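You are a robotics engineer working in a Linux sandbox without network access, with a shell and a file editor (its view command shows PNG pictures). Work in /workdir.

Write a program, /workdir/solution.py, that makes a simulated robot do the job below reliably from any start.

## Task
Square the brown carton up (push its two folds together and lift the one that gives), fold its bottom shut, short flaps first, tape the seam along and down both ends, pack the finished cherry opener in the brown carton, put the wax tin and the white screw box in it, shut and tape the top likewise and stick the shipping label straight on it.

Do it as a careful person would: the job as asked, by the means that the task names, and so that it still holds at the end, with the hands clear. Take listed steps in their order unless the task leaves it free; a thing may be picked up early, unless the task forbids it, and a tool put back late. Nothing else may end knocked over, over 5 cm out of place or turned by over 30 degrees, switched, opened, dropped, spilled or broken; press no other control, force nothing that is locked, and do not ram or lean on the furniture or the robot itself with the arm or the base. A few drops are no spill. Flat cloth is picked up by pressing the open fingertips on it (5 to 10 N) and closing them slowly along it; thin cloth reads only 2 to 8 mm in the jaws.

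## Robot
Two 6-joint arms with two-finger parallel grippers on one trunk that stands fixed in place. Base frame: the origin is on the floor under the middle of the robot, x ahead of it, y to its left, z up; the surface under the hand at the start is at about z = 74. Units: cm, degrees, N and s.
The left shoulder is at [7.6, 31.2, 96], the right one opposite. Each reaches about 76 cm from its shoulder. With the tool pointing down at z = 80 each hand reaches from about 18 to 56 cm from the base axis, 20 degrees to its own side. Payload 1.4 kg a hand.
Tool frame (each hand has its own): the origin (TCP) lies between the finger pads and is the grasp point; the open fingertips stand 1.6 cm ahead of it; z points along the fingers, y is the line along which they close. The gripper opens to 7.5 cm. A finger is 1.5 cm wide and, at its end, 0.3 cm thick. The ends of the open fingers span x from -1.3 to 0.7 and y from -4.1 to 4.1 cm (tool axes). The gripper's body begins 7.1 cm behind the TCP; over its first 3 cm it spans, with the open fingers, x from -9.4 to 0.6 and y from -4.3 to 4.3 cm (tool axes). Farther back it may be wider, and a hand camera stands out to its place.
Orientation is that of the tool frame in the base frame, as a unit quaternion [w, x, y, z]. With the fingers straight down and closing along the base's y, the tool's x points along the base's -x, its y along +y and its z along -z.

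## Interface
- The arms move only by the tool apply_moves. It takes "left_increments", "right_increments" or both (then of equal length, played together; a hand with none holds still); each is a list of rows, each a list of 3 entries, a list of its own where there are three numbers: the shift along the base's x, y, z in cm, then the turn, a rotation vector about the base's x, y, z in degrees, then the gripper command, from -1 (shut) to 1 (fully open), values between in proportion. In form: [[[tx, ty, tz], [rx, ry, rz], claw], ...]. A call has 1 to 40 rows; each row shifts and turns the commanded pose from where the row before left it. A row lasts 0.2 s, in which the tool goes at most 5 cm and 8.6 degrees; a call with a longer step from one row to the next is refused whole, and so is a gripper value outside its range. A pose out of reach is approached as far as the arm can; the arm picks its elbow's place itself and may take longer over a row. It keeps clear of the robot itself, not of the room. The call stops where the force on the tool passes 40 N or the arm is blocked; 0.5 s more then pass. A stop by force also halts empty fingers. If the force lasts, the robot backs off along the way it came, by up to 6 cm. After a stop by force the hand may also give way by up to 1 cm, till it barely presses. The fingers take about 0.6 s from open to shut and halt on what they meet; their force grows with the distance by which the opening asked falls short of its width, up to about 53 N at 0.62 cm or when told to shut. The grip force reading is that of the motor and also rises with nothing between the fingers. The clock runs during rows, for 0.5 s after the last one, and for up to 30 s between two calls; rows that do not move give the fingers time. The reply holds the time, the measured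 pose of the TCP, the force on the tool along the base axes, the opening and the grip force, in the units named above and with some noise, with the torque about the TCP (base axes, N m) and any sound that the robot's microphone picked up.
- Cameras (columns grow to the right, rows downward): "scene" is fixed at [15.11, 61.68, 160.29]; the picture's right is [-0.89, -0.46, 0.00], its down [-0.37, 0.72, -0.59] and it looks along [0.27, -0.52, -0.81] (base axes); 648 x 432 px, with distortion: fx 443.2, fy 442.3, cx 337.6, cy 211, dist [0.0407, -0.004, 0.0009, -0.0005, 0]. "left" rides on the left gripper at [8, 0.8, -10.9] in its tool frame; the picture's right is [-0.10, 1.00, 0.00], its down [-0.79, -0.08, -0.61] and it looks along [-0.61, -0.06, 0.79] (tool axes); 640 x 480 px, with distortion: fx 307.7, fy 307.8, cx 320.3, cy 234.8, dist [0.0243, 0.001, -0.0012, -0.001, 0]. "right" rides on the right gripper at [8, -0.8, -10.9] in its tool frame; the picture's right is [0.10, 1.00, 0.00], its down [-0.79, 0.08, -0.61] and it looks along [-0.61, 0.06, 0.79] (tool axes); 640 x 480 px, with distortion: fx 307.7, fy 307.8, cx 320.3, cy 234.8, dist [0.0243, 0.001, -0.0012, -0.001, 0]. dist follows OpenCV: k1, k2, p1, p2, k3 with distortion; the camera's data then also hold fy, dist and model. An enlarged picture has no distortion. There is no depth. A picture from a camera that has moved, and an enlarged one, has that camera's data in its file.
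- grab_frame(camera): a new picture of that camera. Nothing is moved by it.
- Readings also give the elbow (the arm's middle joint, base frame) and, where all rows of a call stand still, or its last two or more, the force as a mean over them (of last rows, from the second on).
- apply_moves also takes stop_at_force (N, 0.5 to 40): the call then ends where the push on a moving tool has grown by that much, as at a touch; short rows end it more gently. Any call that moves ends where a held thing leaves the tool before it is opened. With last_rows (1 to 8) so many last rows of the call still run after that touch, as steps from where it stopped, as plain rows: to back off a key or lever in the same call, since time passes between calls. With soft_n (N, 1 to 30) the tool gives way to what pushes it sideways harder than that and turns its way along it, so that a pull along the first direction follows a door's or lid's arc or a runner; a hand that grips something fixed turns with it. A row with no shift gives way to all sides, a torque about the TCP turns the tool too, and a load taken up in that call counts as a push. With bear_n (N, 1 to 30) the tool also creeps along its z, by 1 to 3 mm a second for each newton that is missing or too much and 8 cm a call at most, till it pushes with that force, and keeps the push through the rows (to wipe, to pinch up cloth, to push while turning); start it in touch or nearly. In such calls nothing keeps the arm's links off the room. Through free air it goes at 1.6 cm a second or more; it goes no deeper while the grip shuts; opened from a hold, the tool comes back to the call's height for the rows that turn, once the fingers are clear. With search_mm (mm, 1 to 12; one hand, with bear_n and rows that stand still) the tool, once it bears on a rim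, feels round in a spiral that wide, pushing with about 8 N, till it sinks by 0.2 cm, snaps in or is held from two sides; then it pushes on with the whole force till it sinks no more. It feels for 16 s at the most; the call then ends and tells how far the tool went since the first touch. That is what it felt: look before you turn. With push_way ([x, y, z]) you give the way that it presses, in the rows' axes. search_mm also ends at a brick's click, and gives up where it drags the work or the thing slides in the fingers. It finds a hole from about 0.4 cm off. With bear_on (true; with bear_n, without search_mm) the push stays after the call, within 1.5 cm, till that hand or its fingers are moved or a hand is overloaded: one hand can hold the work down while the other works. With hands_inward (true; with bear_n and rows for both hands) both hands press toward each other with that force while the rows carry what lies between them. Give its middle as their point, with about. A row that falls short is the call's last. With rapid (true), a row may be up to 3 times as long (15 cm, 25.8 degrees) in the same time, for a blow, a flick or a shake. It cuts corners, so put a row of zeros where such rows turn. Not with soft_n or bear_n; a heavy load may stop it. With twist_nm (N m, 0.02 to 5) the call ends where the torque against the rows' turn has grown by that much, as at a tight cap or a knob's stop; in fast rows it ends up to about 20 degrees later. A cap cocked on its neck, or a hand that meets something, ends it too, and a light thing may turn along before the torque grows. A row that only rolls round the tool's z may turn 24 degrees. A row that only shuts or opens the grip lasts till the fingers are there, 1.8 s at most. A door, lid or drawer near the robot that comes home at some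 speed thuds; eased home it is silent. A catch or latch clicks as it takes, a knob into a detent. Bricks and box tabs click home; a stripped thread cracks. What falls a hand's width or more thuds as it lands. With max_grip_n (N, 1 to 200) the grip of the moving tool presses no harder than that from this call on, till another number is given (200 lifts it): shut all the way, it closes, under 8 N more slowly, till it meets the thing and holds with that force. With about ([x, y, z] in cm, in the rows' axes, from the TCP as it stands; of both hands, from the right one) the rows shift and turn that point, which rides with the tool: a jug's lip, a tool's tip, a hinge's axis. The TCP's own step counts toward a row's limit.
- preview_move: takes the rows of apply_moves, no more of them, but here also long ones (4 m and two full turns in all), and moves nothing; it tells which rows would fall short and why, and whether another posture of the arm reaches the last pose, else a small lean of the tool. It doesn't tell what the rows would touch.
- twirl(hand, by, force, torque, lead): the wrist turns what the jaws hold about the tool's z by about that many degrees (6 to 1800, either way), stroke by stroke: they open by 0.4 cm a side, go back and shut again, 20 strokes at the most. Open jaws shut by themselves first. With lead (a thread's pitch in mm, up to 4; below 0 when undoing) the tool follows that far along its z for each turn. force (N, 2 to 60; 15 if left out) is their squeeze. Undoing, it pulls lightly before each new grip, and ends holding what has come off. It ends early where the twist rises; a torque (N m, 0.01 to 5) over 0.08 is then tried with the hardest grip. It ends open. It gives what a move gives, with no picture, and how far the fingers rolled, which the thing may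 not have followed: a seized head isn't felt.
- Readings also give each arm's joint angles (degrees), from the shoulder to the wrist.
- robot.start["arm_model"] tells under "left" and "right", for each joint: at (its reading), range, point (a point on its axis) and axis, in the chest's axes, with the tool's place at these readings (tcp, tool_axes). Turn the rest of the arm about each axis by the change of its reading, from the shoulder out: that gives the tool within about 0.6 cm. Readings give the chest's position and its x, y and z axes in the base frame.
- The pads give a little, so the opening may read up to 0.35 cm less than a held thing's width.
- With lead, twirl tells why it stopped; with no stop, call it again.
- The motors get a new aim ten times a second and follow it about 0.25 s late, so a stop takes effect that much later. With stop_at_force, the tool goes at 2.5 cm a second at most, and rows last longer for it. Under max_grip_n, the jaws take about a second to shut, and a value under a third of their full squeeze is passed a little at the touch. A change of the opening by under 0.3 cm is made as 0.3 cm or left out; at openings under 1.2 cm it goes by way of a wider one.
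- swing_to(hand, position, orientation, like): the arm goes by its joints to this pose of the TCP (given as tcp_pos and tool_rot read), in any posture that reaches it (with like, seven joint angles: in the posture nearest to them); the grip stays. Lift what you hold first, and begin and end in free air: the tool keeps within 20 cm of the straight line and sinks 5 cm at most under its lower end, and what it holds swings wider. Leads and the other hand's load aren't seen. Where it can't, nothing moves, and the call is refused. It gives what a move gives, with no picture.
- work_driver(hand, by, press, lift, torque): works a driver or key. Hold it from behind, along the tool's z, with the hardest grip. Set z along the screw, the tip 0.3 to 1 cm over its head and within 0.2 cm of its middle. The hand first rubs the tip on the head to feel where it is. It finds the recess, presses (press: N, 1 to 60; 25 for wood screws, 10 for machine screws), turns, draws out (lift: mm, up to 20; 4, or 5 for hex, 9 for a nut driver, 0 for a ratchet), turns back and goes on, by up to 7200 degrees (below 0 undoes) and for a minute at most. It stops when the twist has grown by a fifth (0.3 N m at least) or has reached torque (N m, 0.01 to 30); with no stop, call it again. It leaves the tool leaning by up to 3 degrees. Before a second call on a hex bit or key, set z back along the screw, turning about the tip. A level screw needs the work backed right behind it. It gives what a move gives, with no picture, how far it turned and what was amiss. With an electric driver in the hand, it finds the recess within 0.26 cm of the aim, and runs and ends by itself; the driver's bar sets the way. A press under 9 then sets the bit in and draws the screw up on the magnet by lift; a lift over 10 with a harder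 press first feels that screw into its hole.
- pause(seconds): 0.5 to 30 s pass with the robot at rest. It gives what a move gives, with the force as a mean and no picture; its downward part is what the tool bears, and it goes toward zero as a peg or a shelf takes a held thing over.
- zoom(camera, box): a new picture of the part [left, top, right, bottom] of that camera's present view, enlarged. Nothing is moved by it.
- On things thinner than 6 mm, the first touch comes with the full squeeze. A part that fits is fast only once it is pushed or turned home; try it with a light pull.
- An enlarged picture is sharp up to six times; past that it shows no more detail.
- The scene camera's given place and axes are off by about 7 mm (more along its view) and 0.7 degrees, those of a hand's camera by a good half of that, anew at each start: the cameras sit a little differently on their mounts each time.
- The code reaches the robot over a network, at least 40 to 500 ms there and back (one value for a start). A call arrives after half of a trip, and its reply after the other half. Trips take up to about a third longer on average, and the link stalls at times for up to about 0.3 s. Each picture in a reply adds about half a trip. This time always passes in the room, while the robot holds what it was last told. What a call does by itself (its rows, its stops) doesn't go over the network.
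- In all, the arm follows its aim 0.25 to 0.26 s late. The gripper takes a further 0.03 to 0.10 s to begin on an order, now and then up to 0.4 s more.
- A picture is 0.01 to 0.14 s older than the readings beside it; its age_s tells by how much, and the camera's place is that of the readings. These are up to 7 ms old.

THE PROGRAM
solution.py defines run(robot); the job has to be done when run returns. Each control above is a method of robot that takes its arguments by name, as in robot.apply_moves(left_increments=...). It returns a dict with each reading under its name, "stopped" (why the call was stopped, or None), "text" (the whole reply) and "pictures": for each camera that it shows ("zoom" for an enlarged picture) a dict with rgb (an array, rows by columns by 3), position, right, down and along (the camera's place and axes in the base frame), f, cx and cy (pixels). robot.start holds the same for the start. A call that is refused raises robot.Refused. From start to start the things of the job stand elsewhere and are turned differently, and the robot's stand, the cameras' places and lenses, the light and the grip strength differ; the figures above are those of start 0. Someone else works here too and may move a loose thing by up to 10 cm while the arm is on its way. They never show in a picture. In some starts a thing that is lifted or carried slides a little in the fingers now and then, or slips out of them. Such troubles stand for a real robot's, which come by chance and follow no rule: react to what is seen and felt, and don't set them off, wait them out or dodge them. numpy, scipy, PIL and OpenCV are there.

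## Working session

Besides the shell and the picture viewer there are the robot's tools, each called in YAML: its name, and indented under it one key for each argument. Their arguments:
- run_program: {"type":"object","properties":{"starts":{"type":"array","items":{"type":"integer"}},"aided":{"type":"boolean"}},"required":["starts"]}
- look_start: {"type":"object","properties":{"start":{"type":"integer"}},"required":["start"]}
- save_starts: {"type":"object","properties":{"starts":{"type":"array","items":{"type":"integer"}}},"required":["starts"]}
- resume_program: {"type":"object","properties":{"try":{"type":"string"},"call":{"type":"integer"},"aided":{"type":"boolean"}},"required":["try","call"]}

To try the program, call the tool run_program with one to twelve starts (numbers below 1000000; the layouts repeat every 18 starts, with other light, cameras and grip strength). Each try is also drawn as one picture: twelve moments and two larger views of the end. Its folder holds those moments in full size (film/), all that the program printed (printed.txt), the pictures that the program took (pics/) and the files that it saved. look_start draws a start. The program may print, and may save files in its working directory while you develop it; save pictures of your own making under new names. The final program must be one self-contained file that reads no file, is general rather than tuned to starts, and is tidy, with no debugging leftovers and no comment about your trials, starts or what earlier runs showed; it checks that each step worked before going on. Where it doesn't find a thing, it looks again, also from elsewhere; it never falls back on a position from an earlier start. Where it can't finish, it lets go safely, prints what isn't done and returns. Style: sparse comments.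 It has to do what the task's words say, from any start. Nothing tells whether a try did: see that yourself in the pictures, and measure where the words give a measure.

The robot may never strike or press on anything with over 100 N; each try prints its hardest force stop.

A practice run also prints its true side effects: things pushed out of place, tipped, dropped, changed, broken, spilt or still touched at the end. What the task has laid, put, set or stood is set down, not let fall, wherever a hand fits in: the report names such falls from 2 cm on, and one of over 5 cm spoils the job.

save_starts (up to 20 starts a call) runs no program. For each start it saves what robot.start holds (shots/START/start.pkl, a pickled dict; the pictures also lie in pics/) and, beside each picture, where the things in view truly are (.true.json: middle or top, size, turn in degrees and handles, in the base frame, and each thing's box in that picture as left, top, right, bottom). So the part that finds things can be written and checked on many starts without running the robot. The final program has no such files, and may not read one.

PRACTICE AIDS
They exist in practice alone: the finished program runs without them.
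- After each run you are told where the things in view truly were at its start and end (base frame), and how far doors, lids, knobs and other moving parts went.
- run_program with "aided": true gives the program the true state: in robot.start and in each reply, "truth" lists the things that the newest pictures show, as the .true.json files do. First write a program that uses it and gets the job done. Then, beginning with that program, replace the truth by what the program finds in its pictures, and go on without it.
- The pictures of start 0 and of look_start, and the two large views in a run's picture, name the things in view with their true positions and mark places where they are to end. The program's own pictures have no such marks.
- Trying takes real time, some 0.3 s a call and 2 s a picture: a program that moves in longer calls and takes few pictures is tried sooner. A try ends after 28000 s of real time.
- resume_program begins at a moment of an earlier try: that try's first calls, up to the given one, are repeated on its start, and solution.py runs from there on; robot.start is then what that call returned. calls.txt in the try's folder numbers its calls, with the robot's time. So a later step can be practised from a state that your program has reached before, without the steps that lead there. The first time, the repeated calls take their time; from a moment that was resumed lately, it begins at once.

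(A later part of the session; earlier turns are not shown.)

```bash
cd /workdir && wc -l src/*.py && cat src/10_geo.py src/20_arms.py
```

```text
  137 src/10_geo.py
  357 src/20_arms.py
  177 src/30_vision.py
   89 src/40_things.py
  167 src/50_eyes.py
  314 src/60_carton.py
  112 src/70_hands.py
  141 src/75_tape.py
   52 src/90_job.py
 1546 total
"""Squares, packs, tapes and labels a carton. Units: cm, degrees, N. Poses are 4x4 matrices or stacks of them."""
import re
from collections import namedtuple
from contextlib import suppress

import cv2
import numpy as np
from numpy.linalg import inv, norm
from scipy.spatial.transform import Rotation


class Trouble(Exception):
    """A step went wrong."""


class Slipped(Trouble):
    """A held thing left the fingers."""


# ---------------------------------------------------------------- geometry

EX, EY, EZ = np.eye(3)
HERE = np.eye(4)


def vec(*parts):
    return np.stack(np.broadcast_arrays(*parts), -1).astype(float)


def unit(v):
    return v / (norm(v, axis=-1, keepdims=True) + 1e-12)


def ramp(x, low, high):
    return np.clip((x - low) / (high - low), 0, 1)


def sincos(angle):
    return np.sin(np.radians(angle)), np.cos(np.radians(angle))


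def grid(*ranges):
    return [a.ravel().astype(float) for a in np.meshgrid(*ranges, indexing="ij")]


def at(x=0, y=0, z=0):
    p = vec(x, y, z)
    T = np.zeros(p.shape[:-1] + (4, 4)) + HERE
    T[..., :3, 3] = p
    return T


def turn_in_plane(i, j, angle):
    s, c = sincos(angle)
    T = np.zeros(np.shape(angle) + (4, 4)) + HERE
    T[..., i, i], T[..., j, j], T[..., j, i], T[..., i, j] = c, c, s, -s
    return T


def rx(angle):
    return turn_in_plane(1, 2, angle)


def ry(angle):
    return turn_in_plane(2, 0, angle)


def rz(angle):
    return turn_in_plane(0, 1, angle)


def turn(rotvec):
    T = np.zeros(np.shape(rotvec)[:-1] + (4, 4)) + HERE
    T[..., :3, :3] = Rotation.from_rotvec(np.radians(rotvec)).as_matrix()
    return T


def rotvec(T):
    return np.degrees(Rotation.from_matrix(T[..., :3, :3]).as_rotvec())


def pos(T):
    return T[..., :3, 3]


def yaw(T):
    return np.degrees(np.arctan2(-T[..., 0, 1], T[..., 1, 1]))


def along(T, vectors):
    return vectors @ np.swapaxes(T[..., :3, :3], -1, -2)


def apply(T, points):
    return along(T, points) + (pos(T) if np.ndim(points) == 1 else pos(T)[..., None, :])


def between(A, B, shares):
    T = turn(np.outer(shares, rotvec(B @ inv(A)))) @ A
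    T[:, :3, 3] = pos(A) + np.outer(shares, pos(B) - pos(A))
    return T


Solid = namedtuple("Solid", "frame corners edges")


def prism(outline, low, high, frame=HERE):
    n = len(outline)
    rims = [(k + i, k + (i + 1) % n) for k in (0, n) for i in range(n)]
    corners = np.array([[*p, z] for z in (low, high) for p in outline], float)
    return Solid(frame, corners, np.array(rims + [(i, i + n) for i in range(n)]))


def block(xs, ys, zs, frame=HERE):
    return prism([(xs[0], ys[0]), (xs[1], ys[0]), (xs[1], ys[1]), (xs[0], ys[1])], *zs, frame)


def drum(x, y, radius, low, high, sides=20):
    return prism(vec(*sincos(np.arange(sides) * 360 / sides)) * radius + (x, y), low, high)


def placed(T, solids):
    return [Solid(T @ s.frame, s.corners, s.edges) for s in solids]


def corners(solids):
    return np.vstack([apply(s.frame, s.corners) for s in solids])


def distance(points, solid):
    """Signed distance to the solid's bounding box."""
    low, high = solid.corners.min(0), solid.corners.max(0)
    d = np.abs((points - pos(solid.frame)) @ solid.frame[:3, :3] - (low + high) / 2) - (high - low) / 2
    deepest = np.maximum(np.maximum(d[..., 0], d[..., 1]), d[..., 2])
    return np.sqrt(np.maximum(d, 0) ** 2 @ np.ones(3)) + np.minimum(deepest, 0)


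# ---------------------------------------------------------------- arms

JOINT_LOW = vec(-148, -88, 18, -88, -88, -118)
JOINT_HIGH = vec(148, 118, 175, 88, 88, 118)
JOINT_AXES = (2, 1, 1, 1, 2, 0)
JOINT_GIVE = np.degrees(1 / vec(80, 80, 80, 10, 10, 10))  # degrees per N m
UNREAD_GIVE = vec(0.1, 0.1, 0.1, 0.1, 0.1, 0.1)  # flex behind the motors, as a share of their own
MOST_SAG = 4.6  # a hand that ends a call farther from its command counts as blocked, unless it pushes hard
OPEN = 7.5
DOWN = ry(180)
TIP = vec(-0.3, 0, 1.6)
BY_TIP = at(*-TIP)

# Balls (x, y, z, radius) that cover the links, by the link's number.
LINK_BALLS = {
    1: np.array([(0, 0, 0, 5), (0, 0, 7, 4.5), (0, 0, 13, 4.5), (0, 0, 20, 4.5), (0, 0, 26.4, 5)]),
    2: np.array([(4, 0, 5, 4.5), (10, 0, 6, 4), (15, 0, 6, 4), (20, 0, 6, 4)]),
    3: np.array([(0, 0, 0, 4.8), (4, 0, 3, 4.3), (7.4, 0, 6, 4.5)]),
    6: np.array([(-4.4, 0, -16.6, 4.5), (-4.4, 0, -12, 3.6), (-2, 2.3, -8.3, 2.8), (-2, -2.3, -8.3, 2.8),
                 (-6.8, 2.3, -8.3, 2.8), (-6.8, -2.3, -8.3, 2.8), (8.3, 0, -12, 2.2), (4, 0, -12.5, 1)]),
}
FINGER_BALLS = np.array([(0.3, 0.1, 1.2, 0.4), (-0.9, 0.1, 1.2, 0.4), (0, 0.2, -0.6, 0.7), (-1.6, 0.2, -0.8, 0.7),
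                         (-0.5, 0.7, -2.6, 1.2), (-2.8, 0.7, -3, 1.2), (-1, 1.2, -5, 1.7), (-4.8, 1.2, -5.4, 1.7),
                         (-8, 1.4, -6.8, 1.7)])
UPPER_ARM, FOREARM_END, CAMERA_BALL, BARE_ARM = 5, 12, 18, 38

Load = namedtuple("Load", "name pose weight centre balls")


def links(side, q):
    """The frames of the six links and of the tool."""
    q = np.moveaxis(q, -1, 0)
    frames = [at(6, 30 * side, 96) @ rz(q[0])]
    for step in (at(2) @ ry(q[1]), at(z=26.4) @ ry(q[2] - 90), at(24.5, 0, 6) @ ry(q[3]),
                 at(7.4) @ rz(q[4]), rx(q[5]), ry(90) @ at(4.4, 0, 16.63)):
        frames.append(frames[-1] @ step)
    return frames


def joints(side, T):
    """Joint angles for a tool pose, and how much farther the arm could stretch."""
    wrist = apply(T, vec(-4.4, 0, -16.63)) - vec(6, 30 * side, 96)
    swing = np.arctan2(wrist[..., 1], wrist[..., 0])
    M = rz(-np.degrees(swing)) @ T @ ry(-90)
    pitch = np.arctan2(-M[..., 2, 0], M[..., 0, 0])
    out = norm(wrist[..., :2], axis=-1) - 2 - 7.4 * np.cos(pitch)
    up = wrist[..., 2] + 7.4 * np.sin(pitch)
    a, b, d = 26.4, np.hypot(24.5, 6), np.hypot(out, up)
    shoulder = np.arctan2(out, up) - np.arccos(np.clip((a * a + d * d - b * b) / (2 * a * d), -1, 1))
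    elbow = np.pi - np.arccos(np.clip((a * a + b * b - d * d) / (2 * a * b), -1, 1)) + np.arctan2(6, 24.5)
    return np.degrees(vec(swing, shoulder, elbow, pitch - shoulder - elbow + np.pi / 2,
                          np.arcsin(np.clip(M[..., 1, 0], -1, 1)), np.arctan2(-M[..., 1, 2], M[..., 1, 1]))), a + b - d


class Arm:
    """One arm. Poses and angles are the true ones: the readings corrected by the calibration."""

    def __init__(self, name, reply):
        self.name, self.side = name, 1 if name == "left" else -1
        self.offset, self.base = np.zeros(6), HERE
        self.trim, self.width, self.load, self.idle = np.zeros(6), OPEN, None, False
        self.sent = None
        self.read(reply)
        self.relax()

    def read(self, reply):
        w, *xyz = reply[self.name + "_tool_rot"]
        self.read_pose = at(*reply[self.name + "_tcp_pos"])
        self.read_pose[:3, :3] = Rotation.from_quat([*xyz, w]).as_matrix()
        self.opening = reply[self.name + "_opening"]
        if self.sent is None:
            self.sent = self.read_pose
        motors = joints(self.side, self.read_pose)[0]
        self.lag = joints(self.side, self.sent)[0] - motors
        self.raw = motors - UNREAD_GIVE * self.lag

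    def relax(self):
        self.goal, self.push, self.point = self.pose, np.zeros(3), TIP

    @property
    def q(self):
        return self.raw + self.offset

    @property
    def pose(self):
        return self.tool(self.q)

    def tool(self, q):
        return self.base @ links(self.side, q)[-1]

    def solve(self, T, push=0 * EZ, point=TIP):
        """Joint angles for a pose and their margin to the limits, below 0 if it is out of reach."""
        q, spare = joints(self.side, inv(self.base) @ T)
        motors = np.array([q - self.offset, self.motors(q, push, point)])
        return q, np.minimum(np.minimum(motors - JOINT_LOW, JOINT_HIGH - motors).min((0, -1)), 6 * spare)

    def levers(self, q, point):
        """Joint torques per newton at a point of the tool."""
        frames = links(self.side, q)
        p = apply(frames[-1], point)
        return np.stack([np.cross(F[..., :3, k], p - pos(F)) / 100 for F, k in zip(frames, JOINT_AXES)], -2)

    def carrying(self, q):
        if not self.load:
            return 0
        return self.levers(q, apply(self.load.pose, self.load.centre))[..., 2] * self.load.weight

    def motors(self, q, push, point):
        """The angles to ask for, so that the soft joints stand at q while the hand pushes."""
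        torque = (self.levers(q, point) * push[..., None, :]).sum(-1) if push.any() else 0
        return q - self.offset + (torque + self.carrying(q)) * JOINT_GIVE * (1 + UNREAD_GIVE)

    def sag(self, q):
        return norm(pos(self.tool(q + self.carrying(q) * JOINT_GIVE) - self.tool(q)), axis=-1) if self.load else 0

    def command(self, q, push):
        return links(self.side, np.clip(self.motors(q, push, self.point) + self.trim, JOINT_LOW + 0.5, JOINT_HIGH - 0.5))[-1]

    def eased(self, q):
        """The command to end a call on, with a light push let off as far as MOST_SAG needs."""
        commands = self.command(q + np.zeros((11, 1)), np.outer(np.linspace(1, 0, 11), self.push))
        far = norm(pos(commands - links(self.side, q - self.offset)[-1]), axis=1) > MOST_SAG
        return commands[far[:-1].sum() * (norm(self.push) < 12)]

    def felt(self):
        """The push that the joints' lag shows."""
        weight = 1 / vec(0.5, 0.8, 0.8, 0.08, 0.08, 0.08)
        torque = self.lag / JOINT_GIVE - self.carrying(self.q)
        return np.linalg.lstsq(self.levers(self.q, self.point) * weight[:, None], torque * weight, rcond=None)[0]

    def balls(self, q, width=None):
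        width = self.width if width is None else width
        frames = links(self.side, q)
        parts = list(LINK_BALLS.items())
        parts += [(6, (FINGER_BALLS + (0, width / 2, 0, 0)) * (1, s, 1, 1)) for s in (1, -1)]
        if self.load:
            parts.append((6, np.c_[apply(self.load.pose, self.load.balls[:, :3]), self.load.balls[:, 3]]))
        centres = np.concatenate([apply(frames[k], b[:, :3]) for k, b in parts], -2) + pos(self.base)
        return centres, np.concatenate([b[:, 3] for _, b in parts])

    def way(self, poses, push=(0, 0, 0), point=None):
        """A straight way through poses, pushing at a point of the tool."""
        poses = np.reshape(poses, (-1, 4, 4))
        push = np.reshape(push, (-1, 3))
        count = max(len(poses), len(push))
        return self, poses * np.ones((count, 1, 1)), push * np.ones((count, 1)), self.point if point is None else point


def ball_gap(a, radii_a, b, radii_b):
    squares = (a ** 2).sum(-1)[..., None] + (b ** 2).sum(-1)[..., None, :] - 2 * a @ np.swapaxes(b, -1, -2)
    return (np.sqrt(np.abs(squares)) - radii_a[:, None] - radii_b).min((-1, -2))


PLATFORM = block((-12, 16), (-40.5, 40.5), (81, 89))
MAST_RADIUS = 4


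class Motion:
    """Moves the arms round whatever self.room holds."""

    def __init__(self, robot):
        self.robot = robot
        self.arms = self.left, self.right = Arm("left", robot.start), Arm("right", robot.start)
        self.room = {}
        self.heard = ""
        self.random = np.random.RandomState(0)

    def other(self, arm):
        return self.right if arm is self.left else self.left

    def take(self, reply):
        """Read a reply; raise if the call ended early."""
        short = re.findall(r"(left|right) hand out of reach", reply["text"])
        self.heard += " " + str(reply.get("heard", ""))
        for arm in self.arms:
            if reply["stopped"] or arm.name in short:
                arm.sent = None
            arm.read(reply)
        if reply["stopped"] or short:
            for arm in self.arms:
                arm.relax()
            why = reply["stopped"] or "a pose was out of reach"
            raise (Slipped if "left the tool" in why else Trouble)(why)

    def pause(self, seconds):
        self.take(self.robot.pause(seconds=seconds))

    def anchor(self, arm):
        """Set the commanded pose anew, since a stop leaves it only roughly known."""
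        aim = arm.command(arm.q, 0 * EZ)
        with suppress(self.robot.Refused):
            reply = self.robot.swing_to(hand=arm.name, position=pos(aim).tolist(),
                                        orientation=np.roll(Rotation.from_matrix(aim[:3, :3]).as_quat(), 1).tolist())
            arm.sent = aim
            self.take(reply)

    def send(self, commands, lead=4.9, batch=40, **options):
        """Play each arm's commanded poses together, in rows no longer than the robot takes."""
        paths = {arm: np.concatenate([[arm.sent], poses]) for arm, poses in commands.items()}
        parts = np.max([np.maximum(norm(np.diff(pos(P), axis=0), axis=1) / 4.9, norm(rotvec(P[1:] @ inv(P[:-1])), axis=1) / 8.5)
                        for P in paths.values()], 0)
        parts = np.r_[parts[0] * max(4.9 / lead, 1), parts[1:]].astype(int) + 1
        paths = {arm: np.concatenate([P[:1]] + [between(A, B, np.arange(1, n + 1) / n) for A, B, n in zip(P, P[1:], parts)])
                 for arm, P in paths.items()}
        for first in range(0, parts.sum(), batch):
            rows = {}
            for arm, P in paths.items():
                P = P[first:first + batch + 1]
                steps = zip(np.diff(pos(P), axis=0).tolist(), rotvec(P[1:] @ inv(P[:-1])).tolist())
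                rows[arm.name + "_increments"] = [[*step, float(2 * arm.width / OPEN - 1)] for step in steps]
            reply = self.robot.apply_moves(**rows, **options)
            played = max(map(int, re.findall(r"hand out of reach.*?row (\d+)", reply["text"])), default=batch)
            for arm, P in paths.items():
                arm.sent = P[first:first + played + 1][-1]
            self.take(reply)

    def move(self, *ways, step=2.0, spin=6.0, **options):
        """Follow straight ways with one hand, or with both in step."""
        count = max(len(w[1]) for w in ways)
        stations = np.arange(count + 1)
        paths = [(arm, np.concatenate([[arm.goal], P])[np.minimum(stations, len(P))],
                  np.vstack([arm.push, F])[np.minimum(stations, len(P))], point) for arm, P, F, point in ways]
        parts = np.max([np.max([norm(np.diff(apply(P, point), axis=0), axis=1) / step, norm(np.diff(F, axis=0), axis=1) / (3 * step),
                                norm(rotvec(P[1:] @ inv(P[:-1])), axis=1) / spin], 0) for _, P, F, point in paths], 0).astype(int) + 1
        shares = [np.arange(1, n + 1) / n for n in parts]
        commands = {}
        for arm, P, F, point in paths:
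            q, margin = arm.solve(np.concatenate([between(A, B, s) for A, B, s in zip(P, P[1:], shares)]))
            if margin.min() < -6:
                raise Trouble(f"the {arm.name} hand cannot reach its way")
            arm.point = point
            commands[arm] = arm.command(q, np.vstack([a + np.outer(s, b - a) for a, b, s in zip(F, F[1:], shares)]))
        for arm, P, F, _ in paths:
            arm.goal, arm.push = P[-1], F[-1]
        if any(arm.push.any() for arm in commands):
            commands = {arm: np.array([*P, P[-1], arm.eased(arm.solve(arm.goal)[0])]) for arm, P in commands.items()}
        self.send(commands, 1.5 * step, **options)

    def shift(self, arm, by, **options):
        self.move(arm.way(at(*by) @ arm.goal), **options)

    def settle(self, *arms, within=0.25):
        """Trim away what friction leaves between the hands and their goals."""
        for _ in range(3):
            late = [arm for arm in arms if norm(apply(arm.pose, arm.point) - apply(arm.goal, arm.point)) > within]
            if not late:
                return
            for arm in late:
                if norm(arm.felt() - arm.push) > 11:
                    raise Trouble(f"the {arm.name} hand meets something")
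                arm.trim = arm.trim + 0.7 * np.clip(arm.solve(arm.goal)[0] - arm.q, -1.5, 1.5)
            self.move(*[arm.way(arm.goal, arm.push) for arm in late])

    def grip(self, arm, width, force=None):
        arm.width = width
        self.move(arm.way(arm.goal, arm.push), **({"max_grip_n": force} if force else {}))

    def clearance(self, arm, q, skip=(), width=None, touch=()):
        """The least gap between the arm at q and all else; its fingertips and load may touch the things named."""
        centres, radii = arm.balls(q, arm.opening if width is None and arm.load else width)
        gaps = [(norm(centres[..., :2], axis=-1) - radii - MAST_RADIUS).min(-1),
                (distance(centres, PLATFORM) - radii)[..., UPPER_ARM:].min(-1), distance(centres[..., CAMERA_BALL, :], PLATFORM) - 3.8,
                ball_gap(centres[..., FOREARM_END:, :], radii[FOREARM_END:], centres[..., :UPPER_ARM, :], radii[:UPPER_ARM])]
        other = self.other(arm)
        if "arms" not in skip:
            gaps.append(ball_gap(centres, radii, *other.balls(other.q, other.opening)))
        spared = np.where((radii < 1) | (np.arange(len(radii)) >= BARE_ARM), -99, radii)
        gaps += [(distance(centres, solid) - (spared if name in touch else radii)).min(-1)
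                 for name, solids in self.room.items() if name not in skip for solid in solids]
        return np.min(gaps, 0)

    def rate(self, arm, poses, room=2.5, push=0 * EZ, point=TIP, **how):
        """How comfortably the arm stands at each pose: 1 at best, below 0 where it cannot."""
        q, margin = arm.solve(poses, push, point)
        rating = np.asarray(np.minimum(margin / 12, np.minimum(MOST_SAG - arm.sag(q), 1)))
        near = rating > -0.5
        rating[near] = np.minimum(rating[near], self.clearance(arm, q[near], **how) / room)
        return rating

    def best(self, arm, ways, cost=0, **how):
        """The best of several ways, each a stack of poses: its rating and its number."""
        rating = self.rate(arm, ways, **how).reshape(len(ways), -1).min(1)
        k = np.argmax(np.minimum(rating, 4 * rating - 1) - cost)
        return rating[k], k

    def choose(self, arm, ways, cost=0, **how):
        rating, k = self.best(arm, ways, cost, **how)
        if rating < -0.2:
            raise Trouble(f"the {arm.name} hand has no room to work")
        return k

    def route(self, arm, goal, skip=(), room=2.7):
        """Joint angles to pass on the way to a goal, found by growing a tree from each end."""
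        width = arm.opening if arm.load else max(arm.width, arm.opening)
        ends = np.array([arm.solve(arm.goal)[0], goal])
        tight = self.clearance(arm, ends, skip, width) - 0.3
        pace = vec(1, 1, 1, 0.7, 0.6, 0.5)

        def free(a, b):
            """For stacks of joint-space lines, the share of each that is free."""
            count = int(norm((b - a) * pace, axis=-1).max() / 3.5) + 2
            q = a[:, None] + (b - a)[:, None] * np.linspace(0, 1, count + 1)[1:, None]
            need = np.minimum((tight + 0.06 * norm((q[..., None, :] - ends) * pace, axis=-1)).min(-1), room)
            return np.cumprod(self.clearance(arm, q, skip, width) >= need, 1).mean(1)

        if free(ends[:1], ends[1:])[0] == 1:
            return ends
        trees = [[[ends[0]]], [[ends[1]]]]
        for attempt in range(30):
            grown, facing = trees[attempt % 2], trees[1 - attempt % 2]
            aims = ends[0] + np.outer(self.random.rand(30), ends[1] - ends[0])
            aims[:8] = grown[0][0]
            aims[:16] = arm.solve(at(*(7 * self.random.randn(16, 3) + 8 * EZ).T) @ arm.tool(aims[:16]))[0]
            aims[16:] += self.random.randn(14, 6) * (14 + attempt) / pace
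            aims, room = np.clip(aims, JOINT_LOW + vec(8, 8, 25, 8, 8, 8), JOINT_HIGH - 8), 0.95 * room

            def nearest(tree, targets):
                tips = np.array([path[-1] for path in tree])
                k = norm((tips - targets[:, None]) * pace, axis=2).argmin(1)
                return [tree[i] for i in k], tips[k]

            stems, tips = nearest(grown, aims)
            shares = free(tips, aims)
            tips = tips + (aims - tips) * shares[:, None]
            new = [stem + [tip] for stem, tip in zip(stems, tips)]
            grown += [path for path, share in zip(new, shares) if share > 0]
            rests, meets = nearest(facing, tips)
            paths = [np.array(a + b[::-1]) for a, b, share in zip(new, rests, free(tips, meets)) if share == 1]
            if paths:
                path = min(paths, key=lambda p: norm(np.diff(p, axis=0) * pace, axis=1).sum())
                return path[::-1] if attempt % 2 else path
        raise Trouble(f"the {arm.name} arm finds no free way")

    def travel(self, arm, pose, width=None, skip=()):
        """Go to a pose through free air."""
        goal, margin = arm.solve(pose)
        if margin < -3:
            raise Trouble(f"the {arm.name} hand cannot reach its goal")
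        other = self.other(arm)
        if ball_gap(*arm.balls(goal, width), *other.balls(other.q)) < 3 and other.idle:
            self.rest(other)
        arm.width, arm.idle = arm.width if width is None else width, False
        path = self.route(arm, goal, skip)
        q = np.vstack([np.linspace(a, b, 60) for a, b in zip(path, path[1:])])
        P = arm.tool(q)
        rows = np.maximum(norm(np.diff(pos(P), axis=0), axis=1) / 4.5, norm(rotvec(P[1:] @ inv(P[:-1])), axis=1) / 7.8)
        rows = np.r_[0, np.cumsum(np.maximum(rows, np.abs(np.diff(q, axis=0)).max(1) / 9))]
        marks = np.r_[np.linspace(0, max(rows[-1] - 0.4, 0), int(rows[-1]) + 2)[1:], rows[-1]]
        q = vec(*[np.interp(marks, rows, angles) for angles in q.T])
        arm.goal, arm.push, arm.point, arm.trim = pose, np.zeros(3), TIP, np.zeros(6)
        self.send({arm: arm.command(q, np.zeros(3))})

    def rest(self, arm):
        """Draw the arm up and aside."""
        self.travel(arm, arm.tool(vec(5 + 5 * arm.side, -25, 95, 55, 0, 0)))
```

```bash
cd /workdir && cat src/40_things.py src/50_eyes.py src/70_hands.py src/90_job.py
```

```text
# ---------------------------------------------------------------- things

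TABLE = 74.0
TABLE_TOP = block((-90, 150), (-150, 150), (0, TABLE))


def brown(red, yellow, bright):
    return ramp(red + yellow, 0.2, 0.36) * ramp(red, 0.0, 0.08) * ramp(bright, 25, 45)


def green(red, yellow, bright):
    return ramp(-red, 0.03, 0.09) * ramp(yellow - red, 0.08, 0.16) * ramp(yellow, -0.08, 0)


def blue(red, yellow, bright):
    return ramp(-red - yellow, 0.25, 0.5) * ramp(-yellow, 0.05, 0.2)


def orange(red, yellow, bright):
    return ramp(yellow, 0.38, 0.5) * ramp(red, 0.16, 0.24)


def lemon(red, yellow, bright):
    return ramp(yellow - 2 * np.abs(red), 0.05, 0.25) * ramp(yellow, 0.25, 0.45)


def white(red, yellow, bright):
    return ramp(-np.abs(red) - np.abs(yellow), -0.24, -0.14) * ramp(bright, 105, 165)


def white_or_blue(red, yellow, bright):
    return (1 - green(red, yellow, bright)) * ramp(-red - yellow, -0.25, -0.12) * ramp(bright + 60 * np.minimum(yellow, 0), 55, 85)


def on_table(x):
    return at(x[0], x[1], TABLE) @ rz(x[2])


BOARD, FLAT = 0.36, 2
LONG, WIDE, HIGH, FLAP = 30.0, 16.4, 12.1, 8.3
LYING = WIDE / 2 + BOARD


def carton_solids(shear=90, bottom=(0, 0, 0, 0), top=(0, 0, 0, 0)):
    """The carton about its middle, front wall toward -z, bottom toward -x. Flap angles: front, left, back, right."""
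    wall, solids = at(0, (WIDE * sincos(shear)[1] - LONG) / 2, -WIDE / 2), []
    for i, (length, bend) in enumerate(((LONG, 180 - shear), (WIDE, shear)) * 2):
        half = HIGH / 2 - BOARD * (i % 2)
        solids.append(block((-HIGH / 2, HIGH / 2), (-0.1, length + 0.1), (-BOARD, 0), wall))
        for end, angles in ((-1, bottom), (1, top)):
            solids.append(block((0, end * FLAP), (0.15, length - 0.15), (-BOARD / 2, BOARD / 2),
                                wall @ at(end * half, 0, -BOARD / 2) @ ry(-end * angles[i])))
        wall = wall @ at(y=length) @ rx(bend)
    return solids


# The gun lying on its side plate: the roller stands on the origin, the handle points toward -x.
GUN_RISE, HANDLE_Y = 2.9, 3.45
HANDLE = prism([(HANDLE_Y + y, GUN_RISE + z) for s in (1, -1) for y, z in s * vec([1.1, 0.7, -0.7, -1.1], [1.45, 1.85, 1.85, 1.45])],
               -29.4, -16.8, rz(90) @ rx(90))
ROLL, HUB, ROLLER = drum(-10.6, 5.95, 5.4, 0.5, 5.3), drum(-10.6, 5.95, 3.4, 5.3, 5.4), drum(0, 0, 1.2, 0.5, 5.3, 10)
LEADER = prism([(-6.3, 9.1), (-6.4, 9), (-1.1, -0.5), (-1, -0.4)], 0.5, 5.3)

OPENER_SIDE = np.array([(-13.9, 3), (-13, 5.5), (-11, 6.6), (-8, 7.25), (-5, 7), (-2, 6.3), (1, 5.1), (3.5, 3.9),
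                        (5.3, 2.55), (10, 2.45), (11.5, 3.3), (13, 3.1), (13.8, 2)])
OPENER = [prism(np.vstack([part, part[::-1] * (1, -1)]), 0, 1.9) for part in (OPENER_SIDE[:9], OPENER_SIDE[8:10], OPENER_SIDE[9:])]
TIN, BOX = drum(0, 0, 2.5, 0, 2.2), block((-2.75, 2.75), (-2, 2), (0, 2))
LABEL_RISE = 7.5
LABEL = block((-5.7, 5.7), (-3.8, 3.8), (LABEL_RISE, LABEL_RISE + 0.02))

# looks: solids by colour; mark: what is searched for first, and at which height; bulk: what the arms keep off.
Kind = namedtuple("Kind", "looks mark yaws bulk")
KINDS = {
    "table": Kind({green: [block((-31.5, 31.5), (-47.3, 47.3), (-0.02, 0))]}, None, [0],
                  [block((-150, 60), (-90, -47.3), (-60, 150)), block((32, 60), (-90, 90), (-60, 150)),
                   block((-14, 60), (47.3, 120), (-60, 16.5)), block((12, 60), (49, 120), (0, 34))]),
    "leaflet": Kind({white: [block((0, 0.3), (-21, 21), (0, 29.7), ry(27))]}, (white, [block((0, 2.5), (-21, 21), (0, 1))], 0),
                    np.arange(-24, 25, 3), [block((0, 12), (-21, 21), (0, 29.7), ry(27))]),
    "gun": Kind({blue: [HANDLE, HUB], orange: [ROLL]}, (blue, [HANDLE, HUB], 4.8), np.arange(0, 360, 5),
                [HANDLE, block((-6, 1.2), (-1.2, 4), (0, 5.8))]
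                + [block((-5, 5), (-2.7, 2.7), (0, 5.4), at(-10.6, 5.95) @ rz(angle)) for angle in (0, 60, 120)]),
    "opener": Kind({brown: OPENER}, None, np.arange(0, 360, 6), OPENER + [block((-6, -1), (-6.6, 6.6), (0, 4.1))]),
    "tin": Kind({lemon: [TIN]}, None, [0], [TIN]),
    "label": Kind({white: [LABEL]}, None, np.arange(-84, 91, 6), [LABEL]),
    "box": Kind({white_or_blue: [BOX]}, (white_or_blue, [BOX], 1), np.arange(0, 180, 15), [BOX]),
}
FEEDER = block((-3.3, 8.5), (-6, 6), (0, LABEL_RISE))


# ---------------------------------------------------------------- looking

# Varied postures of the right arm that face the table; the left arm takes their mirror images.
SURVEY = np.array([(7, 2, 116, 60, 11, -50), (66, -11, 153, -4, -43, -75), (50, 32, 79, 60, -9, 6),
                   (64, 25, 88, 78, -21, 99), (-4, -20, 152, 37, 56, 46), (0, -38, 116, 79, 31, 26)])
UNSEEN = [block((0, 100), (-60, 60), (0, 84)), block((48, 100), (-36, 31), (0, 101)), block((27, 100), (35, 90), (0, 95)),
          block((52, 100), (38, 90), (0, 108)), block((-90, 100), (-90, -42.5), (0, 200))]


class Eyes(Motion):
    """Finds things with the hand cameras."""

    def __init__(self, robot):
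        super().__init__(robot)
        for arm in self.arms:
            arm.camera = inv(arm.pose) @ View(robot.start["pictures"][arm.name]).pose
            arm.cast = np.zeros(2)
        self.place = {}

    def snap(self, arm):
        view = View(self.robot.grab_frame(camera=arm.name)["pictures"][arm.name], arm.cast)
        other = self.other(arm)
        view.arm, view.raw, view.opening, view.other = arm, arm.raw, arm.opening, (other.raw, other.opening)
        self.orient(view)
        return view

    def orient(self, view):
        """Place a view's camera and hide what the robot covers in it."""
        arm, other = view.arm, self.other(view.arm)
        hand = arm.tool(view.raw + arm.offset)
        view.pose = hand @ arm.camera
        raw, opening = view.other
        centres, radii = other.balls(raw + other.offset, opening)
        view.hidden = view.rim | view.paint(placed(hand, hand_solids(view.opening)) + [PLATFORM], 4)
        before = np.arange(BARE_ARM)
        if other.load:
            before = before[norm(centres[before] - pos(view.pose), axis=1) < norm(pos(other.pose - view.pose)) + 2]
        view.hidden |= view.paint_balls(centres[before], radii[before])

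    def find_fingertips(self, arm, views):
        """Set the camera's colour cast by the grey gripper, and its place by the two open fingertips."""
        arm.cast += np.median([[tone[420:, 250:390].mean() for tone in view.tones()[:2]] for view in views], 0)
        light = np.sort([view.rgb.max(2) for view in views], 0)[-3:].mean(0)
        view, tips = views[0], vec(0.35, [-4, 4], 1.6)
        view.pose, rays = arm.camera, []
        for u, v in view.project(tips).astype(int):
            patch = light[v - 50:v + 50, u - 60:u + 60]
            dark = patch < (np.percentile(patch, 2) + np.percentile(patch, 50)) / 2
            _, parts = cv2.connectedComponents(cv2.morphologyEx(dark.astype(np.uint8), cv2.MORPH_OPEN, np.ones((3, 3))))
            finger = np.argwhere(parts == np.bincount(parts[-1], dark[-1]).argmax())[:, ::-1]
            rays.append(view.ray(finger[finger[:, 1] < finger[:, 1].min() + 3].mean(0) + (u - 60, v - 50)))
        depths = np.linalg.lstsq(vec(-rays[0], rays[1]), tips[1] - tips[0], rcond=None)[0]
        moved = (tips - rays * depths[:, None]).mean(0) - pos(arm.camera)
        if norm(moved) < 2:
            arm.camera = at(*moved) @ arm.camera
        self.orient(view)

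    def calibrate(self, views):
        """Find the flat carton, and with it how each arm and camera truly stands."""
        for arm in self.arms:
            self.find_fingertips(arm, [view for view in views if view.arm is arm])
        for view in views:
            self.orient(view)
        flat, cameras = carton_solids(FLAT), [arm.camera for arm in self.arms]

        def model(x):
            for arm, camera, own in zip(self.arms, cameras, x[3:].reshape(2, -1)):
                arm.offset, arm.base, arm.camera = own[:6].copy(), at(*own[6:9]), turn(own[9:]) @ camera
            for view in views:
                view.pose = view.arm.tool(view.raw + view.arm.offset) @ view.arm.camera
            return {brown: placed(on_table(x) @ at(z=LYING), flat)}

        place = search(views, brown, flat, TABLE, (5, 90), (-60, 50), np.arange(-44, 45, 4), count=1, cell=1.0)[0]
        spread = np.r_[4, 4, 5, np.tile([2] * 6 + [0.5] * 6, 2)]
        x, match = fit(views, model, np.r_[place, np.zeros(24)], spread, (48, 36, 24, 14, 8, 5, 4))
        if match < 0.6:
            raise Trouble("the flat carton was not found")
        for view in views:
            self.orient(view)
        return x[:3]

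    def viewpoint(self, arm, points, span=(22, 34), way=EZ, cone=40, skip=()):
        """A hand pose whose camera sees some points, above the fingers, from about a given direction."""
        count, draw, points = 3000, self.random, np.atleast_2d(points)
        target = points.mean(0)
        out = unit(unit(way) + unit(draw.randn(count, 3)) * sincos(cone)[0] * draw.rand(count, 1) ** 0.4)
        eyes = target + out * draw.uniform(*span, (count, 1))
        facing = rz(np.degrees(np.arctan2(out[:, 1], out[:, 0]))) @ ry(180 + np.degrees(np.arccos(out[:, 2])))
        cameras = at(*eyes.T) @ facing @ rz(draw.uniform(0, 360, count)) @ rx(-19 if len(points) == 1 else -12)
        poses = cameras @ inv(arm.camera)
        rating = self.rate(arm, poses, room=4)
        sight = target + (eyes - target)[:, None] * np.linspace(0.2, 1, 12)[:, None]
        for solid in [PLATFORM] + [s for name, solids in self.room.items() if name not in skip for s in solids]:
            rating[distance(sight, solid).min(1) < 1.5] *= 0.3
        x, y, z = apply(inv(cameras), points).T
        framed = ((np.abs(x) < 0.95 * z) & (np.abs(y + 0.23 * z) < 0.47 * z)).mean(0)
        merit = rating + 2 * out @ unit(way) + 4 * framed - norm(arm.solve(poses)[0] - arm.q, axis=1) / 400
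        if rating.max() < 0.15:
            raise Trouble(f"the {arm.name} camera cannot be brought there")
        return poses[np.argmax(merit - 9 * (rating < 0.15))]

    def look(self, arm, target, *where, **how):
        self.travel(arm, self.viewpoint(arm, target, *where, **how))
        arm.idle = not arm.load
        return self.snap(arm)

    def note(self, name, pose):
        self.place[name] = pose
        self.room[name] = placed(pose, KINDS[name].bulk)

    def locate(self, name, views, middle, reach, least=0.5):
        """Note where a thing lies within a region of the table; False if the views do not show it there."""
        kind = KINDS[name]
        colour, solids = next(iter(kind.looks.items()))
        colour, solids, height = kind.mark or (colour, solids, corners(solids)[:, 2].max())
        taken = [s for other, parts in self.room.items() if other not in (name, "top", "table", "feeder", "unseen") for s in parts]
        xs, ys = vec(middle[:2] - reach, middle[:2] + reach)
        places = [vec(*pos(self.place[name])[:2], yaw(self.place[name]))] if name in self.place else []
        fits = [fit(views, lambda x: {c: placed(on_table(x), parts) for c, parts in kind.looks.items()},
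                    place, (2, 2, 10 if len(kind.yaws) > 1 else 0.5), (18, 12, 8, 5, 4))
                for place in places + search(views, colour, solids, TABLE + height, xs, ys, kind.yaws, taken)]
        place, match = max(fits, key=lambda f: f[1])
        if match > least:
            self.note(name, on_table(place))
        return match > least

    def find(self, name, arm):
        """Look at a thing's last place, then ever farther round."""
        table = pos(self.place["table"])
        last = pos(self.place.get(name, self.place["table"]) @ at(*corners(KINDS[name].bulk).mean(0)))
        targets = [last] * 2 + sorted(table + vec(*grid([-14, 16], [-34, 0, 34]), 2), key=lambda p: norm(p - last))
        for k, target in enumerate(targets):
            eye = arm if k < 2 or abs(target[1]) < 20 else self.arms[int(target[1] < 0)]
            try:
                view = self.look(eye, target, (22, 34) if k == 0 else (32, 48), EZ - 0.2 * k % 0.6 * EX, 50, (name, "feeder"))
            except Trouble:
                continue
            if self.locate(name, [view], target, 30, 0.55):
                return self.place[name]
        raise Trouble(f"the {name} was not found")

    def survey(self):
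        self.room, views = {"unseen": UNSEEN, "top": [TABLE_TOP]}, []
        for arm in self.arms:
            self.rest(arm)
        for arm in self.arms:
            for q in SURVEY * vec(-arm.side, 1, 1, 1, -arm.side, -arm.side):
                self.travel(arm, arm.tool(q))
                views.append(self.snap(arm))
            for x in (36, 64):
                views.append(self.look(arm, vec(x, 35 * arm.side - 4, TABLE), (36, 50), cone=50, skip=("unseen",)))
            self.rest(arm)
        carton = self.calibrate(views)
        self.room["carton"] = placed(on_table(carton) @ at(z=LYING), carton_solids(FLAT))
        if not self.locate("table", views, vec(50, 0), vec(50, 70), 0.15):
            raise Trouble("the table's edges were not found")
        found = {name: self.locate(name, views, pos(self.place["table"]), vec(33, 47), 0.45) for name in list(KINDS)[1:]}
        if found["leaflet"]:
            del self.room["unseen"]
        for name in found:
            if not found[name]:
                self.find(name, self.left)
        self.room.pop("unseen", None)
        self.room["feeder"] = placed(self.place["label"], [FEEDER])
        return carton




# ---------------------------------------------------------------- carrying

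GUN_BALLS = np.vstack([[(0, 0, 1.4, 1.4), (0, 0, 4.4, 1.4), (-3, 2.5, GUN_RISE, 2.9)], vec([-18, -21, -24, -28], HANDLE_Y, GUN_RISE, 1.7),
                       vec(*sincos(np.arange(0, 360, 60)), 0, 0) * 3.2 + (-10.6, 5.95, GUN_RISE, 2.9)])

# For each thing: the width where it is held, the grip, its weight, the centre of that, and balls that cover it.
Heft = namedtuple("Heft", "width grip weight centre balls")
HEFTS = {
    "gun": Heft(2.2, 200, 4.0, vec(-12, 4.5, 2.6), GUN_BALLS),
}


class Hands(Carton):
    """Picks things up, hands them over and sets them down."""

    def grasp(self, arm, name):
        heft = HEFTS[name]
        self.settle(arm)
        self.grip(arm, 0, heft.grip)
        if abs(arm.opening - heft.width) > 0.6:
            raise Trouble(f"the {name} is not between the fingers")

    def hold(self, arm, name, grip):
        arm.load = Load(name, inv(grip), *HEFTS[name][2:])
        self.room.pop(name, None)

    def check_loads(self):
        for arm in self.arms:
            if arm.load and arm.opening < HEFTS[arm.load.name].width - 0.8:
                raise Slipped(f"the {arm.load.name} slipped")

    def pick(self, arm, name, grips, cost=0):
        """Take a thing by the best of some grips, which are poses in its frame; returns that grip."""
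        width = min(HEFTS[name].width + 3, OPEN)
        for tries in range(5):
            ways = (self.place[name] @ grips)[:, None] @ at(z=[-6, 0])
            near = (norm(pos(ways[:, 0] - arm.goal), axis=1) < 2) & (norm(rotvec(ways[:, 0] @ inv(arm.goal)), axis=1) < 12)
            way = ways[self.choose(arm, ways, cost - 0.3 * near, width=width, skip=("arms",), touch=("top", name), room=1.5)]
            if tries and norm(pos(way[0] - arm.goal)) < 2 and norm(rotvec(way[0] @ inv(arm.goal))) < 12:
                break
            self.travel(arm, way[0], width)
            if not self.locate(name, [self.snap(arm)], pos(self.place[name]), 14, 0.6):
                self.find(name, arm)
        else:
            raise Trouble(f"the {name} does not keep its place")
        self.move(arm.way(way))
        self.grasp(arm, name)
        self.hold(arm, name, inv(self.place[name]) @ way[1])
        self.shift(arm, 4 * EZ, step=0.7)
        return inv(arm.load.pose)

    def let_go(self, arm, width):
        name, pose = arm.load.name, arm.pose @ arm.load.pose
        arm.load = None
        self.move(arm.way(arm.goal), step=0.5)
        arm.relax()
        self.grip(arm, width)
        self.note(name, on_table((*pos(pose)[:2], yaw(pose))))

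    def put(self, arm, places, cost=0):
        """Set the load down on the table, at the best of some places."""
        ways = at(z=[4, 1, -0.2]) @ places[:, None] @ inv(arm.load.pose)
        way = ways[self.choose(arm, ways, cost, skip=("arms",), touch=("top",), room=1.5)]
        self.travel(arm, way[0])
        self.settle(arm)
        self.move(arm.way(way), step=0.7)
        self.let_go(arm, min(arm.opening + 2.5, OPEN))
        self.move(arm.way(arm.goal @ at(z=-6)))
        arm.idle = True

    def see_load(self, arm, views):
        """Measure how the load lies in the hand."""
        load, hand = arm.load, arm.pose
        looks = KINDS[load.name].looks
        if load.name == "gun":
            from_above = all((inv(hand @ load.pose) @ view.pose)[2, 3] > 12 for view in views)
            looks = {blue: [HANDLE] + [HUB] * from_above, orange: [ROLL, LEADER, ROLLER]}

        def pose(x):
            return at(*x[:3]) @ turn(x[3:]) @ load.pose

        def model(x):
            return {colour: placed(hand @ pose(x), parts) for colour, parts in looks.items()}

        for swing in (0, -15, 15, -35, 35):
            x, match = fit(views, model, vec(0, 0, 0, 0, swing, 0), (1, 0.5, 0.7, 1.5, 6, 2), (40, 24, 14, 8, 5, 4))
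            if match > 0.45:
                arm.load = load._replace(pose=pose(x))
                return
        raise Trouble(f"the {load.name} was not seen in the hand")

    def hand_over(self, giver, grip, places):
        """Pass the load to the other hand at the best of some places."""
        taker, name, back = self.other(giver), giver.load.name, at(z=[-7, 0])
        ways = {giver: places[:, None] @ inv(giver.load.pose) @ back, taker: places[:, None] @ grip @ back}
        self.hold(taker, name, grip)
        rating = np.min([self.rate(arm, way, 4, skip=("arms",)) for arm, way in ways.items()], (0, 2))
        taker.load = None
        k = np.argmax(rating - sum(norm(arm.solve(way[:, 1])[0] - arm.q, axis=1) for arm, way in ways.items()) / 2000)
        self.travel(giver, ways[giver][k, 1])
        self.travel(taker, ways[taker][k, 0], 6)
        self.see_load(giver, [self.snap(taker)])
        self.move(taker.way(giver.pose @ giver.load.pose @ grip @ back), step=1.5)
        self.grasp(taker, name)
        self.hold(taker, name, grip)
        giver.load = None
        self.move(giver.way(giver.goal), taker.way(taker.goal), step=0.7, batch=3)
        self.grip(giver, 6)
        self.move(giver.way(giver.goal @ back[0]), step=1.5)
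        giver.idle = True


class Job(Tape):
    def steps(self):
        return [("look round", self.look_round), ("square the carton up", self.square_up),
                ("turn its bottom up", lambda: self.turn_carton(1)),
                ("fold the bottom's short flaps", self.fold_short_flaps),
                ("fold the bottom's long flaps", self.fold_long_flaps),
                ("tape the bottom", self.tape_seam), ("turn the carton upright", self.turn_upright),
                ("pack the opener", lambda: None), ("put the tin in", lambda: None), ("put the screw box in", lambda: None),
                ("fold the top's short flaps", self.fold_short_flaps),
                ("fold the top's long flaps", self.fold_long_flaps),
                ("tape the top", self.tape_seam)]

    def work(self, first=0):
        steps = self.steps()
        for k in range(first, len(steps)):
            try:
                self.attempt(k, steps[k][1])
            except Trouble as trouble:
                print(f"Stopped: {trouble}. Not done: " + "; ".join(name for name, _ in steps[k:]) + ".")
                return

    def attempt(self, k, step):
        for left in (3, 2, 1, 0):
            try:
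                return step()
            except Trouble as trouble:
                self.back_off(trouble)
                if not left:
                    raise

    def back_off(self, trouble):
        """Stop pushing, free the empty hands, and draw each back where it is most in the clear."""
        for arm in self.arms:
            arm.relax()
            if arm.load and arm.opening < HEFTS[arm.load.name].width - 0.8:
                arm.load = None
            if not arm.load and arm.opening > arm.width + 0.2:
                arm.width = min(arm.opening + 3, OPEN)
        with suppress(Trouble):
            self.move(*[arm.way(arm.goal) for arm in self.arms], step=0.5)
        for arm in self.arms:
            ways = at(*(unit(self.random.randn(200, 1, 3) + EZ) * np.c_[[1, 2.5, 4]]).transpose(2, 0, 1)) @ arm.pose
            with suppress(Trouble):
                if self.rate(arm, arm.pose[None])[0] < 0.5:
                    self.move(arm.way(ways[self.rate(arm, ways, 4).sum(1).argmax()]), step=1)
                self.anchor(arm)


def run(robot):
    Job(robot).work()
```

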